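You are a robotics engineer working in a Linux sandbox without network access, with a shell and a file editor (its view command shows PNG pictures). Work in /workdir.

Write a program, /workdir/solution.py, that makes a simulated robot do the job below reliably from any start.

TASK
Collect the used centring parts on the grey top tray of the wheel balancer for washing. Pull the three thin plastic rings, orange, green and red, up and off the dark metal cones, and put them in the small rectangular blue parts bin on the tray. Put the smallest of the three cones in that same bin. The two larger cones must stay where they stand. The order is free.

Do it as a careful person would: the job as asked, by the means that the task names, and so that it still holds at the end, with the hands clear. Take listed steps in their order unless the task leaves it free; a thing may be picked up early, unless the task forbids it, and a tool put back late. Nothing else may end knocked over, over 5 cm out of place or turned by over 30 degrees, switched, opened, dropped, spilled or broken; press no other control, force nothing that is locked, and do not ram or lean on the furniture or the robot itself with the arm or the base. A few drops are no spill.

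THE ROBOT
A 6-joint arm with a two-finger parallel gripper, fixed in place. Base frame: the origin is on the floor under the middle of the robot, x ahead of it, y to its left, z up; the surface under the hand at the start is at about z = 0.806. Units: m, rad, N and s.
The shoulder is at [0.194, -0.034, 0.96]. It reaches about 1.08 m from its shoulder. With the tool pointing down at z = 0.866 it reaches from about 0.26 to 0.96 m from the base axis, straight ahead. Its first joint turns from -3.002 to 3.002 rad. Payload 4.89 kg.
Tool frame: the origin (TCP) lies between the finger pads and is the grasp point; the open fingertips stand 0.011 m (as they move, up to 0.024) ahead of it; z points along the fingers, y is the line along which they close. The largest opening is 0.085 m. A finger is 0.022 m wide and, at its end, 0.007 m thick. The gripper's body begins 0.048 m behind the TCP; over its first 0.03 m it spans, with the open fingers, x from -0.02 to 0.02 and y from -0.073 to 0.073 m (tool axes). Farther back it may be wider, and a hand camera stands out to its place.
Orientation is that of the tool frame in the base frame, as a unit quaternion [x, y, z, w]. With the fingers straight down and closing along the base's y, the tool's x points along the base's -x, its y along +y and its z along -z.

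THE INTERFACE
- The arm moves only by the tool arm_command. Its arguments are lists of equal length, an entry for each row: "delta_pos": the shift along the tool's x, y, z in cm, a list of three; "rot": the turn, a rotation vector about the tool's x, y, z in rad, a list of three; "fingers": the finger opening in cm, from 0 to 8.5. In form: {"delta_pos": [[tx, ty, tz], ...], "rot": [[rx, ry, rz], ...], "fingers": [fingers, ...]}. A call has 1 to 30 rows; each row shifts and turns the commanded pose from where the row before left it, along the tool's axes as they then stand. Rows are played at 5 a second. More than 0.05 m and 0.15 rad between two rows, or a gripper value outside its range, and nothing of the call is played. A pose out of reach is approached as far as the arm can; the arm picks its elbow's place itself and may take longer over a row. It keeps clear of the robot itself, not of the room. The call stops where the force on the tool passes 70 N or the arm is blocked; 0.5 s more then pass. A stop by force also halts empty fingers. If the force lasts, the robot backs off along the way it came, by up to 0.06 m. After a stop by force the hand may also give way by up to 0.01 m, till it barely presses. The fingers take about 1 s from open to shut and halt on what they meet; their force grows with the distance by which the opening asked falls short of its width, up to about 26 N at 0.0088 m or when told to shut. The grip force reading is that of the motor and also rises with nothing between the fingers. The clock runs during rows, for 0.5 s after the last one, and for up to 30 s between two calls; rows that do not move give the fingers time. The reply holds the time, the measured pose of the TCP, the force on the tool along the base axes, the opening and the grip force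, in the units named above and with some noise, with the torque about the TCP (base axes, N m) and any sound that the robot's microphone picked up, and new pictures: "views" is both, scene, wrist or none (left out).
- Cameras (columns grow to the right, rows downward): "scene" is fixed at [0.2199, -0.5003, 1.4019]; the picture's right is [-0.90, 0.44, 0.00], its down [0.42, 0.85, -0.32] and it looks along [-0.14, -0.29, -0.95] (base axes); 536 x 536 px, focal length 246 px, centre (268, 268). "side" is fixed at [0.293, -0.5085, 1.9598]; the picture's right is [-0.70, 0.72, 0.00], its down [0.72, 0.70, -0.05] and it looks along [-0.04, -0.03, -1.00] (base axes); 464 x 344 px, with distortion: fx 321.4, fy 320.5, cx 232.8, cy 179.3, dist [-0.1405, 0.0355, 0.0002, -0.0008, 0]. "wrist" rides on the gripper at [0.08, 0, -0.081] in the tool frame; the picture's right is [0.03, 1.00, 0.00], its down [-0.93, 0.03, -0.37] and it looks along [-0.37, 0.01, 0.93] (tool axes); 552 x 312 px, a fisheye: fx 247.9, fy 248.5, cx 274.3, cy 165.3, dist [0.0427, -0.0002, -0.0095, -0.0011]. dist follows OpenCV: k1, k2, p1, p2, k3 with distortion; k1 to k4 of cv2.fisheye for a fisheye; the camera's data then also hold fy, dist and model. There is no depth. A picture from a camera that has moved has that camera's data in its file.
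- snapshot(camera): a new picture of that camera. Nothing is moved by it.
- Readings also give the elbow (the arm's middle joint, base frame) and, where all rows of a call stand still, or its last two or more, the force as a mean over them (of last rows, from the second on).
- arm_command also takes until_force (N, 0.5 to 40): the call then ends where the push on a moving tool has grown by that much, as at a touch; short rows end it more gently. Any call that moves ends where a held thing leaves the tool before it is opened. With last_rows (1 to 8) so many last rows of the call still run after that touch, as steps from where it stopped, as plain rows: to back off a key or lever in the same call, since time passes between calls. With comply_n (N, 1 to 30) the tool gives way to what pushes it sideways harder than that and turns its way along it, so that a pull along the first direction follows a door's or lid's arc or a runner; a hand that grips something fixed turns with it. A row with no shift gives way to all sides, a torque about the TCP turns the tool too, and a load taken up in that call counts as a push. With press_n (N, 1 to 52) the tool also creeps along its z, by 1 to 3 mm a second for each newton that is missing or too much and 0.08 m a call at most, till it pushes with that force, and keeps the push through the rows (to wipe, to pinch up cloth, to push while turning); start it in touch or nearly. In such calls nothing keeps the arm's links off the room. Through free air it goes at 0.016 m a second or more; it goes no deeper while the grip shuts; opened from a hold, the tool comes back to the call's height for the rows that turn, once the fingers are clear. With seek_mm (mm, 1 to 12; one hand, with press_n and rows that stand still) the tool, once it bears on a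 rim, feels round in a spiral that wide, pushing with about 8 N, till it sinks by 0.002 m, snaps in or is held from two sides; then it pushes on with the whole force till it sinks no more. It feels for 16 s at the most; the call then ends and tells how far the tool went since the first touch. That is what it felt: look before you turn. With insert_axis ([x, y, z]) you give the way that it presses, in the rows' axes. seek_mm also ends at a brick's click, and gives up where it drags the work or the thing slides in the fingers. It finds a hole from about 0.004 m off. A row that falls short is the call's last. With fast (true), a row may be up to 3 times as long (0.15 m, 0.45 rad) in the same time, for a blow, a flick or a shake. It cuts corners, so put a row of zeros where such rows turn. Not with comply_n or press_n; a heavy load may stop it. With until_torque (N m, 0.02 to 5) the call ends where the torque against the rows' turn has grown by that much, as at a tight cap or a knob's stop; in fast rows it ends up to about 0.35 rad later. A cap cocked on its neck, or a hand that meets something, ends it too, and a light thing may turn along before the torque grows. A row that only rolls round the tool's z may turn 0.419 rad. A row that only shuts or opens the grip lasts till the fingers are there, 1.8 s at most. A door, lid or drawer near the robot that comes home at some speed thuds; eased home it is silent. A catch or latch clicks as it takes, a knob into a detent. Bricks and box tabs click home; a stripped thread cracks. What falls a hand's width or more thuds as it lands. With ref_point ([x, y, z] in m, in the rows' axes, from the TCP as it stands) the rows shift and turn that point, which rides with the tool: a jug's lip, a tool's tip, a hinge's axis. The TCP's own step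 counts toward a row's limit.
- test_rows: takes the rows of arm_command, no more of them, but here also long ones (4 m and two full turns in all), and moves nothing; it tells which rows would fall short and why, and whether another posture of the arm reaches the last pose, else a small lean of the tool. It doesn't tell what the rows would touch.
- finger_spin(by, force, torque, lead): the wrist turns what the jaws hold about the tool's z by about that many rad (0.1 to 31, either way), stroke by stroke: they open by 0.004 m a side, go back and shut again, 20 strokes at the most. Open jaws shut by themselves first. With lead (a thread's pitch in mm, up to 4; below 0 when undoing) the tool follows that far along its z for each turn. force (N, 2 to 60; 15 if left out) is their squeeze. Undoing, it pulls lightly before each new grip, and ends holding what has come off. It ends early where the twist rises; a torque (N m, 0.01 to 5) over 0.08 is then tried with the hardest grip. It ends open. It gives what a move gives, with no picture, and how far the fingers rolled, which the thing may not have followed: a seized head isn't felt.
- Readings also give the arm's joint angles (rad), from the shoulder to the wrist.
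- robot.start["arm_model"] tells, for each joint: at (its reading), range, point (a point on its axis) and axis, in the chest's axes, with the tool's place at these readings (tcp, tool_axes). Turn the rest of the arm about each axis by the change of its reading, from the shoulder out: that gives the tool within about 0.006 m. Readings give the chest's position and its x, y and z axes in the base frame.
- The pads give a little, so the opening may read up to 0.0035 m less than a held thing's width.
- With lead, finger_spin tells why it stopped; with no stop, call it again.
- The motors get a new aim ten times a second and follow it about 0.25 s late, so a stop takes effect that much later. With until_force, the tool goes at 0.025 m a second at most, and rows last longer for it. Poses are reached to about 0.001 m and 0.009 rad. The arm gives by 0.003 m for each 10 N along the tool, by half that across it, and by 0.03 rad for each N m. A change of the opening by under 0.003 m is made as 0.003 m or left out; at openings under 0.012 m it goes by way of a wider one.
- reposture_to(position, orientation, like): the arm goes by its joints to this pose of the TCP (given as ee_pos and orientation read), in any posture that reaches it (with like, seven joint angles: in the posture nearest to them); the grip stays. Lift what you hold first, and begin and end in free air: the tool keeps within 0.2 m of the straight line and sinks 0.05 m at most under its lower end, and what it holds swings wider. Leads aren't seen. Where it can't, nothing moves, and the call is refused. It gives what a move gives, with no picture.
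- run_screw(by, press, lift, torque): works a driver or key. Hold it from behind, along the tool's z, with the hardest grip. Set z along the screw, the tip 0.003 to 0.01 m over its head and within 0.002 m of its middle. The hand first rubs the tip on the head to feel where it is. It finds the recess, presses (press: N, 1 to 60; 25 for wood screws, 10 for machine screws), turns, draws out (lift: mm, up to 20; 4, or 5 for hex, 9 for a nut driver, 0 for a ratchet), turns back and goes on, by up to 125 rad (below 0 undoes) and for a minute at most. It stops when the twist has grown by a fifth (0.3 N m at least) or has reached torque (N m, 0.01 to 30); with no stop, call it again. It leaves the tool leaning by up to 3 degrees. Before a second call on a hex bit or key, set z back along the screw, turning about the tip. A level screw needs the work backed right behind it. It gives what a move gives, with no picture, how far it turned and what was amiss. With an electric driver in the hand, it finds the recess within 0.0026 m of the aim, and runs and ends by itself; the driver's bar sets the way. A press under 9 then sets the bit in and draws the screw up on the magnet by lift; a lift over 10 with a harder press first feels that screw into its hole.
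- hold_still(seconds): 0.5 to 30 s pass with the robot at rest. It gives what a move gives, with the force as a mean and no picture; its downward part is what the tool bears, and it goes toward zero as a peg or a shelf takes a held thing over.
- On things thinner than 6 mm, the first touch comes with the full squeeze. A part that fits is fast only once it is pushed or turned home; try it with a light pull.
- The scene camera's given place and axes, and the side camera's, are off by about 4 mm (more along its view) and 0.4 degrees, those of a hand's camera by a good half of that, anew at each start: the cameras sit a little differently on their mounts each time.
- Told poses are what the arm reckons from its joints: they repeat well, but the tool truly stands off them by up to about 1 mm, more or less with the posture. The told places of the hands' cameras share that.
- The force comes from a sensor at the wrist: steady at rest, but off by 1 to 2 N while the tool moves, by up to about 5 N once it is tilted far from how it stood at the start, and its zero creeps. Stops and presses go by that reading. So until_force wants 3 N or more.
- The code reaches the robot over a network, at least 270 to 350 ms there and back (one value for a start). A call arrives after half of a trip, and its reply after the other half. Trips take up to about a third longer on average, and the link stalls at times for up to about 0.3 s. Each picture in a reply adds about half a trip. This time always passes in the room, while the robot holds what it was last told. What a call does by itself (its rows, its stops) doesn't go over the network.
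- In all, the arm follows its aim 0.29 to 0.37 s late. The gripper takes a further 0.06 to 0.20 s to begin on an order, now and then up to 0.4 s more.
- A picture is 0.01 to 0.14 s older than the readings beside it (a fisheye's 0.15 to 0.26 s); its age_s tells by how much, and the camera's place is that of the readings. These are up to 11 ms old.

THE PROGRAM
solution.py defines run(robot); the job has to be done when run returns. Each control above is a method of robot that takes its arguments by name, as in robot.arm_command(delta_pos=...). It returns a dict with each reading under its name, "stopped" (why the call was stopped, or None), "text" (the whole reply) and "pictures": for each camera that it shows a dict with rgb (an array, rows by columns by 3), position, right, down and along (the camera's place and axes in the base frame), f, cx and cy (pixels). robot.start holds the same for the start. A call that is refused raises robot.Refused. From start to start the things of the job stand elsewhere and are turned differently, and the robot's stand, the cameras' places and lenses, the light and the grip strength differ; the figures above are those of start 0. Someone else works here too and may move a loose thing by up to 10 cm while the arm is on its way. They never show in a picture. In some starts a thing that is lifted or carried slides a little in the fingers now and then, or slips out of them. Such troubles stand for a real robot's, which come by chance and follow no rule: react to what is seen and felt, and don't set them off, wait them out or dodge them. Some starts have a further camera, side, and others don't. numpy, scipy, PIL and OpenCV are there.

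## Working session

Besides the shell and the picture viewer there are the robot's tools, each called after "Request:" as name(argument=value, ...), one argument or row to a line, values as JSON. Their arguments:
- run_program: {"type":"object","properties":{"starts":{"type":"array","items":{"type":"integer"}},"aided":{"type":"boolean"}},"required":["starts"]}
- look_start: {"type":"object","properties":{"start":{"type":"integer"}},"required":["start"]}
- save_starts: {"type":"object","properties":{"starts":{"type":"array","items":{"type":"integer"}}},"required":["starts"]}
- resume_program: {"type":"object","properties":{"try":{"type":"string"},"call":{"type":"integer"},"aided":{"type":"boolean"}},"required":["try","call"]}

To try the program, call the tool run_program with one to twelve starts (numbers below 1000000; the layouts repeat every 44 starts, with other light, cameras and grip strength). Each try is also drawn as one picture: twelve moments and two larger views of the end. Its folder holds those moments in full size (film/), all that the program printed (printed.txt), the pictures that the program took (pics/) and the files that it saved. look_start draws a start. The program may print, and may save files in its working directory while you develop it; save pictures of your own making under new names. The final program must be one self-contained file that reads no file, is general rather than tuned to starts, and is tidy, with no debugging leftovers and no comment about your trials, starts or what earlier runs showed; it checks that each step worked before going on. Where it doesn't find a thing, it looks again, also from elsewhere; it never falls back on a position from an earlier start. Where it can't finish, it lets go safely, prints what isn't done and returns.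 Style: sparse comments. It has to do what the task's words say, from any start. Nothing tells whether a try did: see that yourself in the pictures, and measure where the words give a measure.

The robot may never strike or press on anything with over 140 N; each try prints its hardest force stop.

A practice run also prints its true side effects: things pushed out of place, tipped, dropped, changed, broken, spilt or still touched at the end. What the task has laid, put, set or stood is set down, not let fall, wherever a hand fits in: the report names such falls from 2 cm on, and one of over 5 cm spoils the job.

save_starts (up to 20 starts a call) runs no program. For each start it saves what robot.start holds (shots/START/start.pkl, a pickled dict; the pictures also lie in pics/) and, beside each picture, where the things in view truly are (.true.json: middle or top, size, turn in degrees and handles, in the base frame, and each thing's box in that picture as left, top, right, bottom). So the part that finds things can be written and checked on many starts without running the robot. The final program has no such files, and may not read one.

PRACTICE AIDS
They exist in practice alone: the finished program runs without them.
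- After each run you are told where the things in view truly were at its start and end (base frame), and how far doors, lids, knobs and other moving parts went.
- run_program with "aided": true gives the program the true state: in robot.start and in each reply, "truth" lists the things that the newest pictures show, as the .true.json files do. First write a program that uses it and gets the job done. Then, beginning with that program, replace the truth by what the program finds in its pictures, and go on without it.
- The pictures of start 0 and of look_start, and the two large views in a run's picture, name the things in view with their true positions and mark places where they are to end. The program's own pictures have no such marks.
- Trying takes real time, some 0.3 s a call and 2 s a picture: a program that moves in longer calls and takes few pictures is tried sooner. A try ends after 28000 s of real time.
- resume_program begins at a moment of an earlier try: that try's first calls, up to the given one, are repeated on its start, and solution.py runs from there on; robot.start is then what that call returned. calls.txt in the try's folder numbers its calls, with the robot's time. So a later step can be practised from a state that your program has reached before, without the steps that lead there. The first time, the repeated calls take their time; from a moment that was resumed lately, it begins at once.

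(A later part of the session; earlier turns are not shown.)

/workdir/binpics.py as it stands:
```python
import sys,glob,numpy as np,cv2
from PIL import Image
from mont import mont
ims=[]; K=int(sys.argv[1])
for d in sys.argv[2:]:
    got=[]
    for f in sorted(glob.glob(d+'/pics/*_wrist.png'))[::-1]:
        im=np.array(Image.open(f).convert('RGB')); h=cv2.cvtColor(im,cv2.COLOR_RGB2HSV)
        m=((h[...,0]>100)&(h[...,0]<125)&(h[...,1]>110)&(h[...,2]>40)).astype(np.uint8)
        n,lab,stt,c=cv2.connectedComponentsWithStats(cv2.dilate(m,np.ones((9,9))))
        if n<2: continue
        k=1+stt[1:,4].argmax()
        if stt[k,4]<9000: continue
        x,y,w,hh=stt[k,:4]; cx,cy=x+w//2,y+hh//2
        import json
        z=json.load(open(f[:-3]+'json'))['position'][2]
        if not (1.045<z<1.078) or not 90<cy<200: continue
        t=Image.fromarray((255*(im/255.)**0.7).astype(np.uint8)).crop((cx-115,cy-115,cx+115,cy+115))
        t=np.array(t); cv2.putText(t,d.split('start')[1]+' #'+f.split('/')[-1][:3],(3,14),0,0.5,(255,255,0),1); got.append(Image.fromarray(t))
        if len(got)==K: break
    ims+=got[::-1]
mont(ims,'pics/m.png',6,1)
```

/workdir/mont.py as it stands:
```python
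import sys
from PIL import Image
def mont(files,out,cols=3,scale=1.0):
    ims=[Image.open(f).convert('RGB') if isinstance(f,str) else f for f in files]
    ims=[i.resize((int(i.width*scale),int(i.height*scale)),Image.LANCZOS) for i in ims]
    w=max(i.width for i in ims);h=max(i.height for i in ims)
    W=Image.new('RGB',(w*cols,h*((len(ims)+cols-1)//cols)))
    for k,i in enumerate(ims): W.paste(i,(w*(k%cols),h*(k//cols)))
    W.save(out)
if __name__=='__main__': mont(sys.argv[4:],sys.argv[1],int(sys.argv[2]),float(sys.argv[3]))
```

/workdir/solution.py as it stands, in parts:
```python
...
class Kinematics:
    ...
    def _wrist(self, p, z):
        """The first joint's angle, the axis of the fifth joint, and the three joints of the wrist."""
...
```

```bash
cd /workdir && python3 binpics.py 2 runs/038_start1027 runs/038_start1028 runs/038_start1029 runs/044_start1034 runs/044_start1037 runs/044_start1040 runs/044_start1042 runs/044_start1044 runs/045_start1049 runs/045_start1050 runs/045_start1055 runs/044_start1039 && python3 - <<'E'
import glob,numpy as np
for d in sorted(glob.glob('runs/037_*')+glob.glob('runs/038_*')+glob.glob('runs/044_*')+glob.glob('runs/045_*')):
    t=np.array([float(l.split()[1]) for l in open(d+'/calls.txt')]); dt=np.diff(t,prepend=0)
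    lifts=[i+1 for i in range(10,len(dt)-3) if 3.9<dt[i]<5.4 and 2.1<dt[i+1]<3.2 and 1.9<dt[i+2]<3.2 and 1.3<dt[i+3]<1.95]
    print(d[-4:],len(t),lifts)
E
```

```text
1012 76 [17, 46, 63]
1013 73 [16, 30, 45, 59]
1014 81 [19, 37, 51, 66]
1015 75 [17, 31, 47, 62]
1016 75 [31, 46, 60]
1017 75 [18, 33, 47, 62]
1018 120 [17, 32, 40, 51, 65, 79, 106]
1019 80 [16, 24, 38, 52, 62, 66]
1020 90 [16, 35, 49, 59, 63, 77]
1021 75 [17, 45, 60]
1022 71 [16, 30, 44, 58]
1023 74 [17, 31, 46, 61]
1024 138 [16, 51, 61, 71, 85, 95, 110, 124]
1025 80 [16, 36, 47, 51, 66]
1026 72 [17, 31, 45, 59]
1027 73 [16, 30, 44, 59]
1028 72 [16, 30, 44, 58]
1029 82 [16, 26, 40, 54, 69]
1030 72 [16, 30, 44, 58]
1031 73 [16, 30, 44, 58]
1032 81 [17, 27, 38, 52, 66]
1033 70 [16, 27, 41, 56]
1034 74 [17, 32, 46, 61]
1035 82 [16, 30, 45, 59, 67]
1036 97 [17, 35, 45, 59, 69, 83]
1037 81 [16, 30, 44, 66]
1038 84 [21, 29, 43, 57, 71]
1039 75 [17, 30, 44]
1040 92 [16, 28, 39, 53, 63, 77]
1041 72 [16, 30, 44, 58]
1042 74 [16, 30, 44, 59]
1043 74 [16, 41, 45, 60]
1044 74 [16, 30, 44, 59]
1045 83 [16, 30, 44, 58, 68]
1046 101 [17, 29, 43, 57, 74, 88]
1047 75 [16, 31, 46, 61]
1048 72 [16, 31, 45, 59]
1049 88 [18, 36, 50, 60, 75]
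1050 86 [17, 31, 46, 58, 72]
1051 73 [16, 30, 44, 59]
1052 73 [16, 30, 44]
1053 98 [17, 41, 56, 70, 85]
1054 77 [17, 32, 48, 63]
1055 81 [16, 31, 45, 59, 67]
```

View /workdir/pics/m.png

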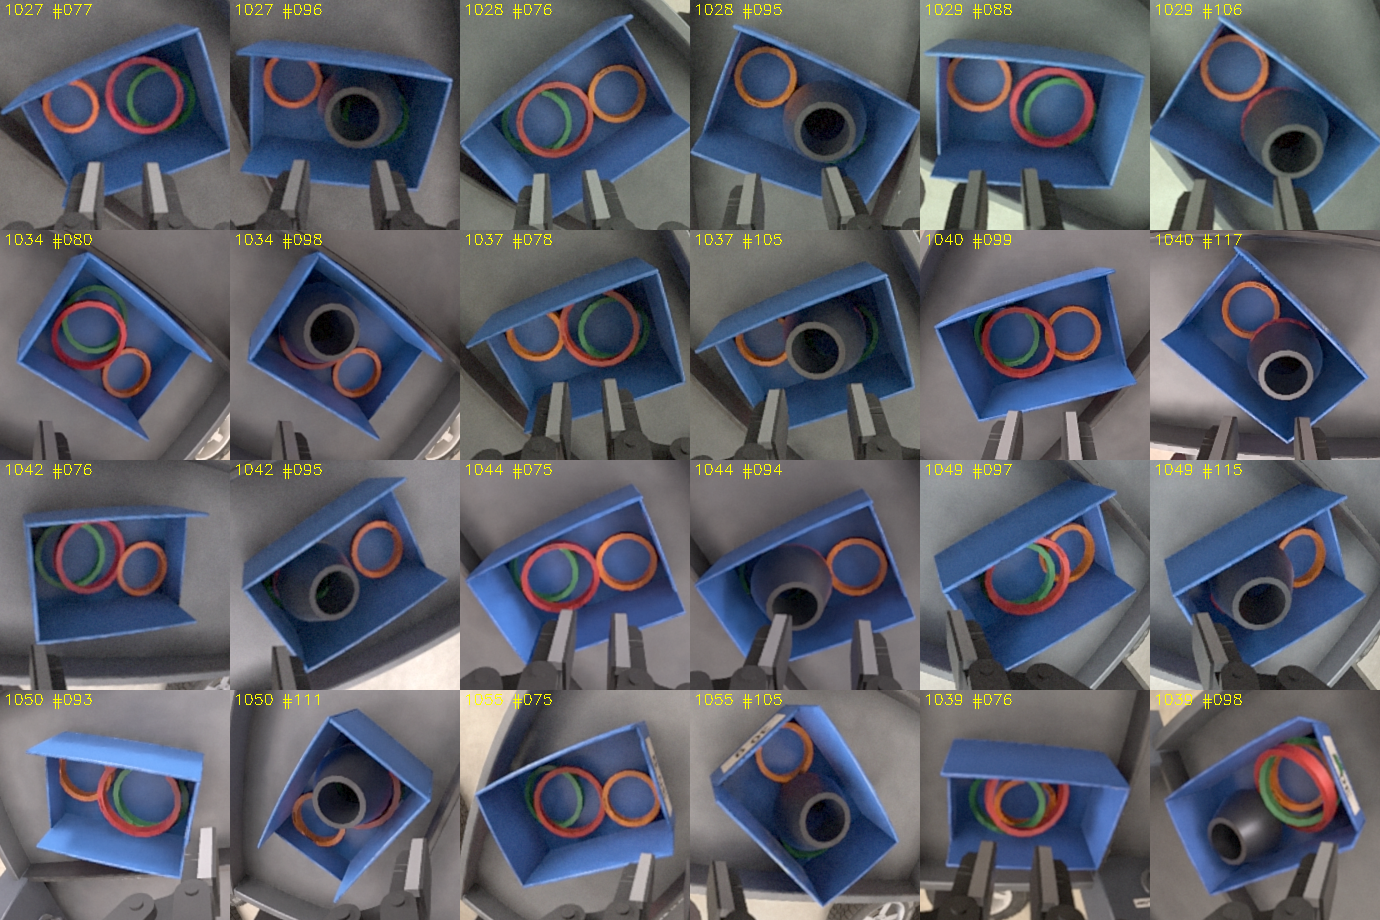

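```bash
cd /workdir && python3 - <<'E'
import glob,cv2,numpy as np
from PIL import Image
from mont import mont
g=lambda f: cv2.GaussianBlur(cv2.imread(f,0),(0,0),1)
T=g('runs/038_start1033/pics/032_wrist.png')[196:270,232:282]
hits=[]
for d in sorted(glob.glob('runs/037_*')+glob.glob('runs/038_*')+glob.glob('runs/044_*')+glob.glob('runs/045_*')):
    for f in sorted(glob.glob(d+'/pics/*_wrist.png')):
        s=cv2.matchTemplate(g(f)[160:312,190:360],T,cv2.TM_CCOEFF_NORMED).max()
        hits.append((s,d[-4:],f))
hits.sort(reverse=True)
ims=[]
for s,n,f in sorted(hits[:24],key=lambda h:h[2]):
    t=(255*(np.array(Image.open(f).convert('RGB').resize((368,208)))/255.)**0.7).astype(np.uint8)
    cv2.putText(t,'%s #%s %.2f'%(n,f.split('/')[-1][:3],s),(3,14),0,0.5,(255,255,0),1); ims.append(Image.fromarray(t))
mont(ims,'pics/shut.png',4,1)
print([round(float(h[0]),2) for h in hits[:40]])
E
md5sum solution.py; python3 -m py_compile solution.py && echo ok
```

```text
[1.0, 1.0, 0.96, 0.94, 0.93, 0.93, 0.92, 0.91, 0.91, 0.88, 0.88, 0.87, 0.84, 0.84, 0.83, 0.83, 0.82, 0.81, 0.8, 0.79, 0.79, 0.79, 0.79, 0.79, 0.79, 0.79, 0.79, 0.78, 0.78, 0.78, 0.78, 0.78, 0.78, 0.78, 0.78, 0.78, 0.78, 0.78, 0.78, 0.78]
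b02c8bad22749eb98bfbbd2ed60b5ce1  solution.py
ok
```

View /workdir/pics/shut.png

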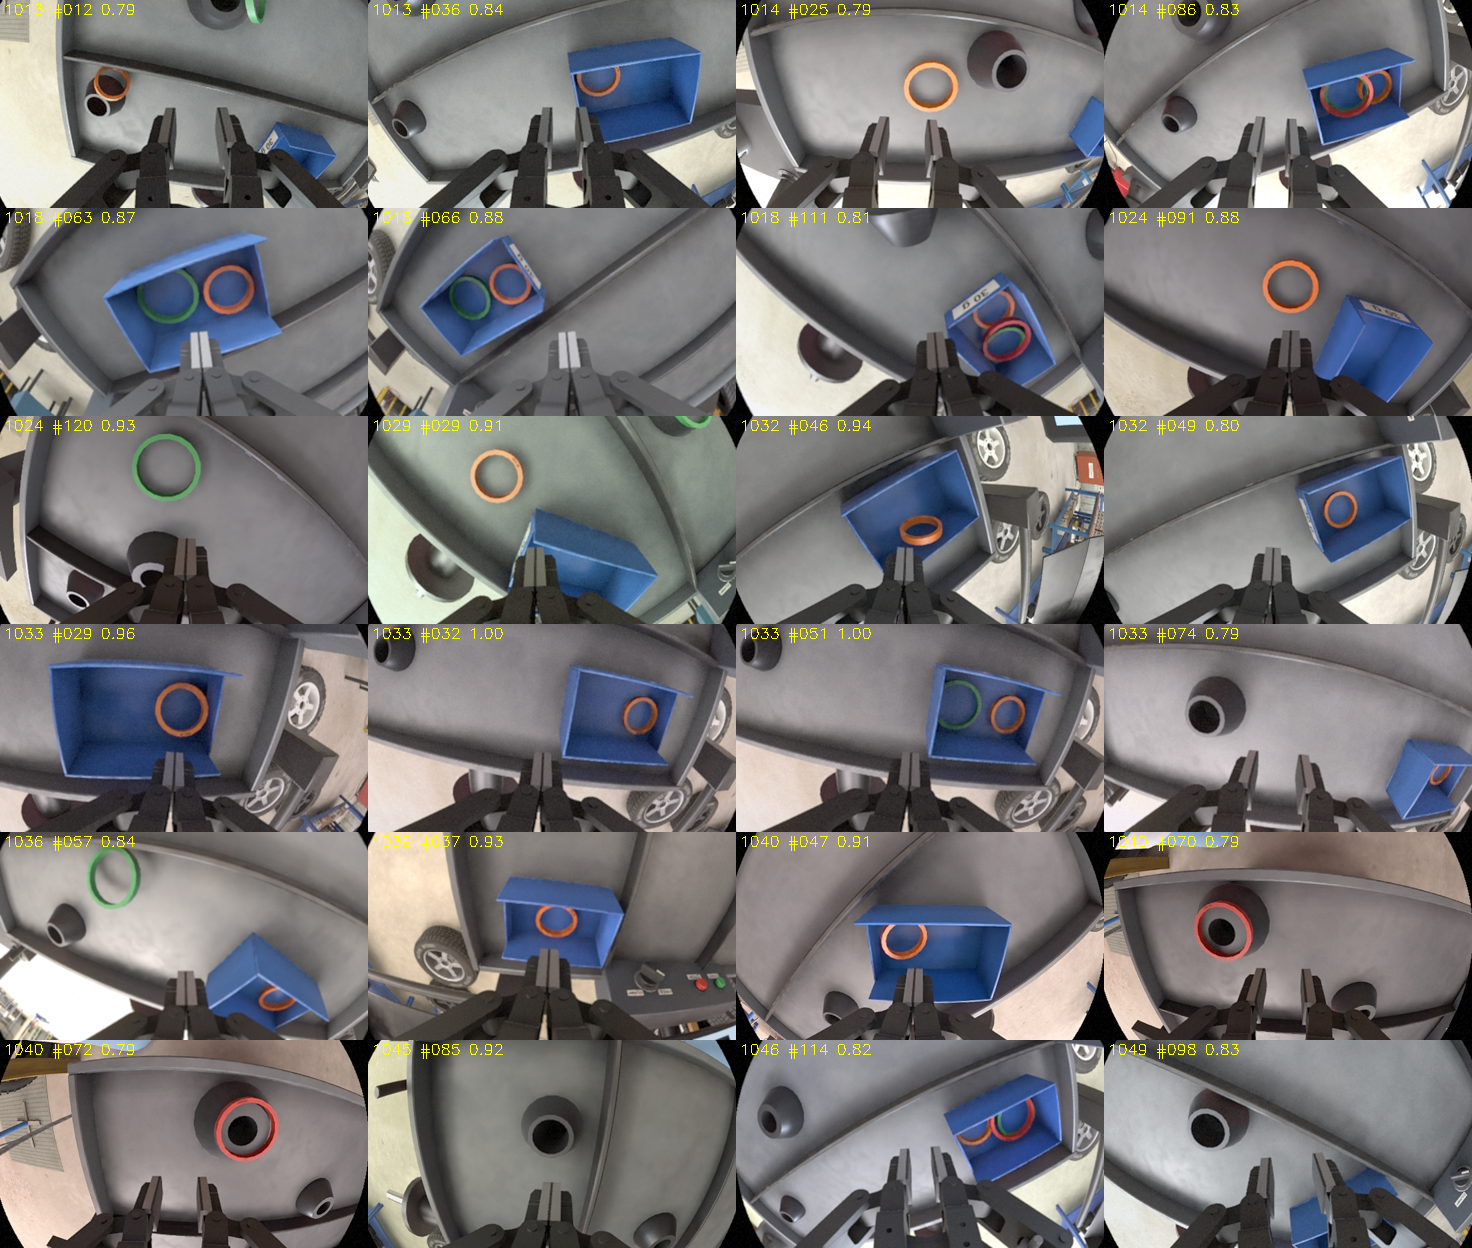

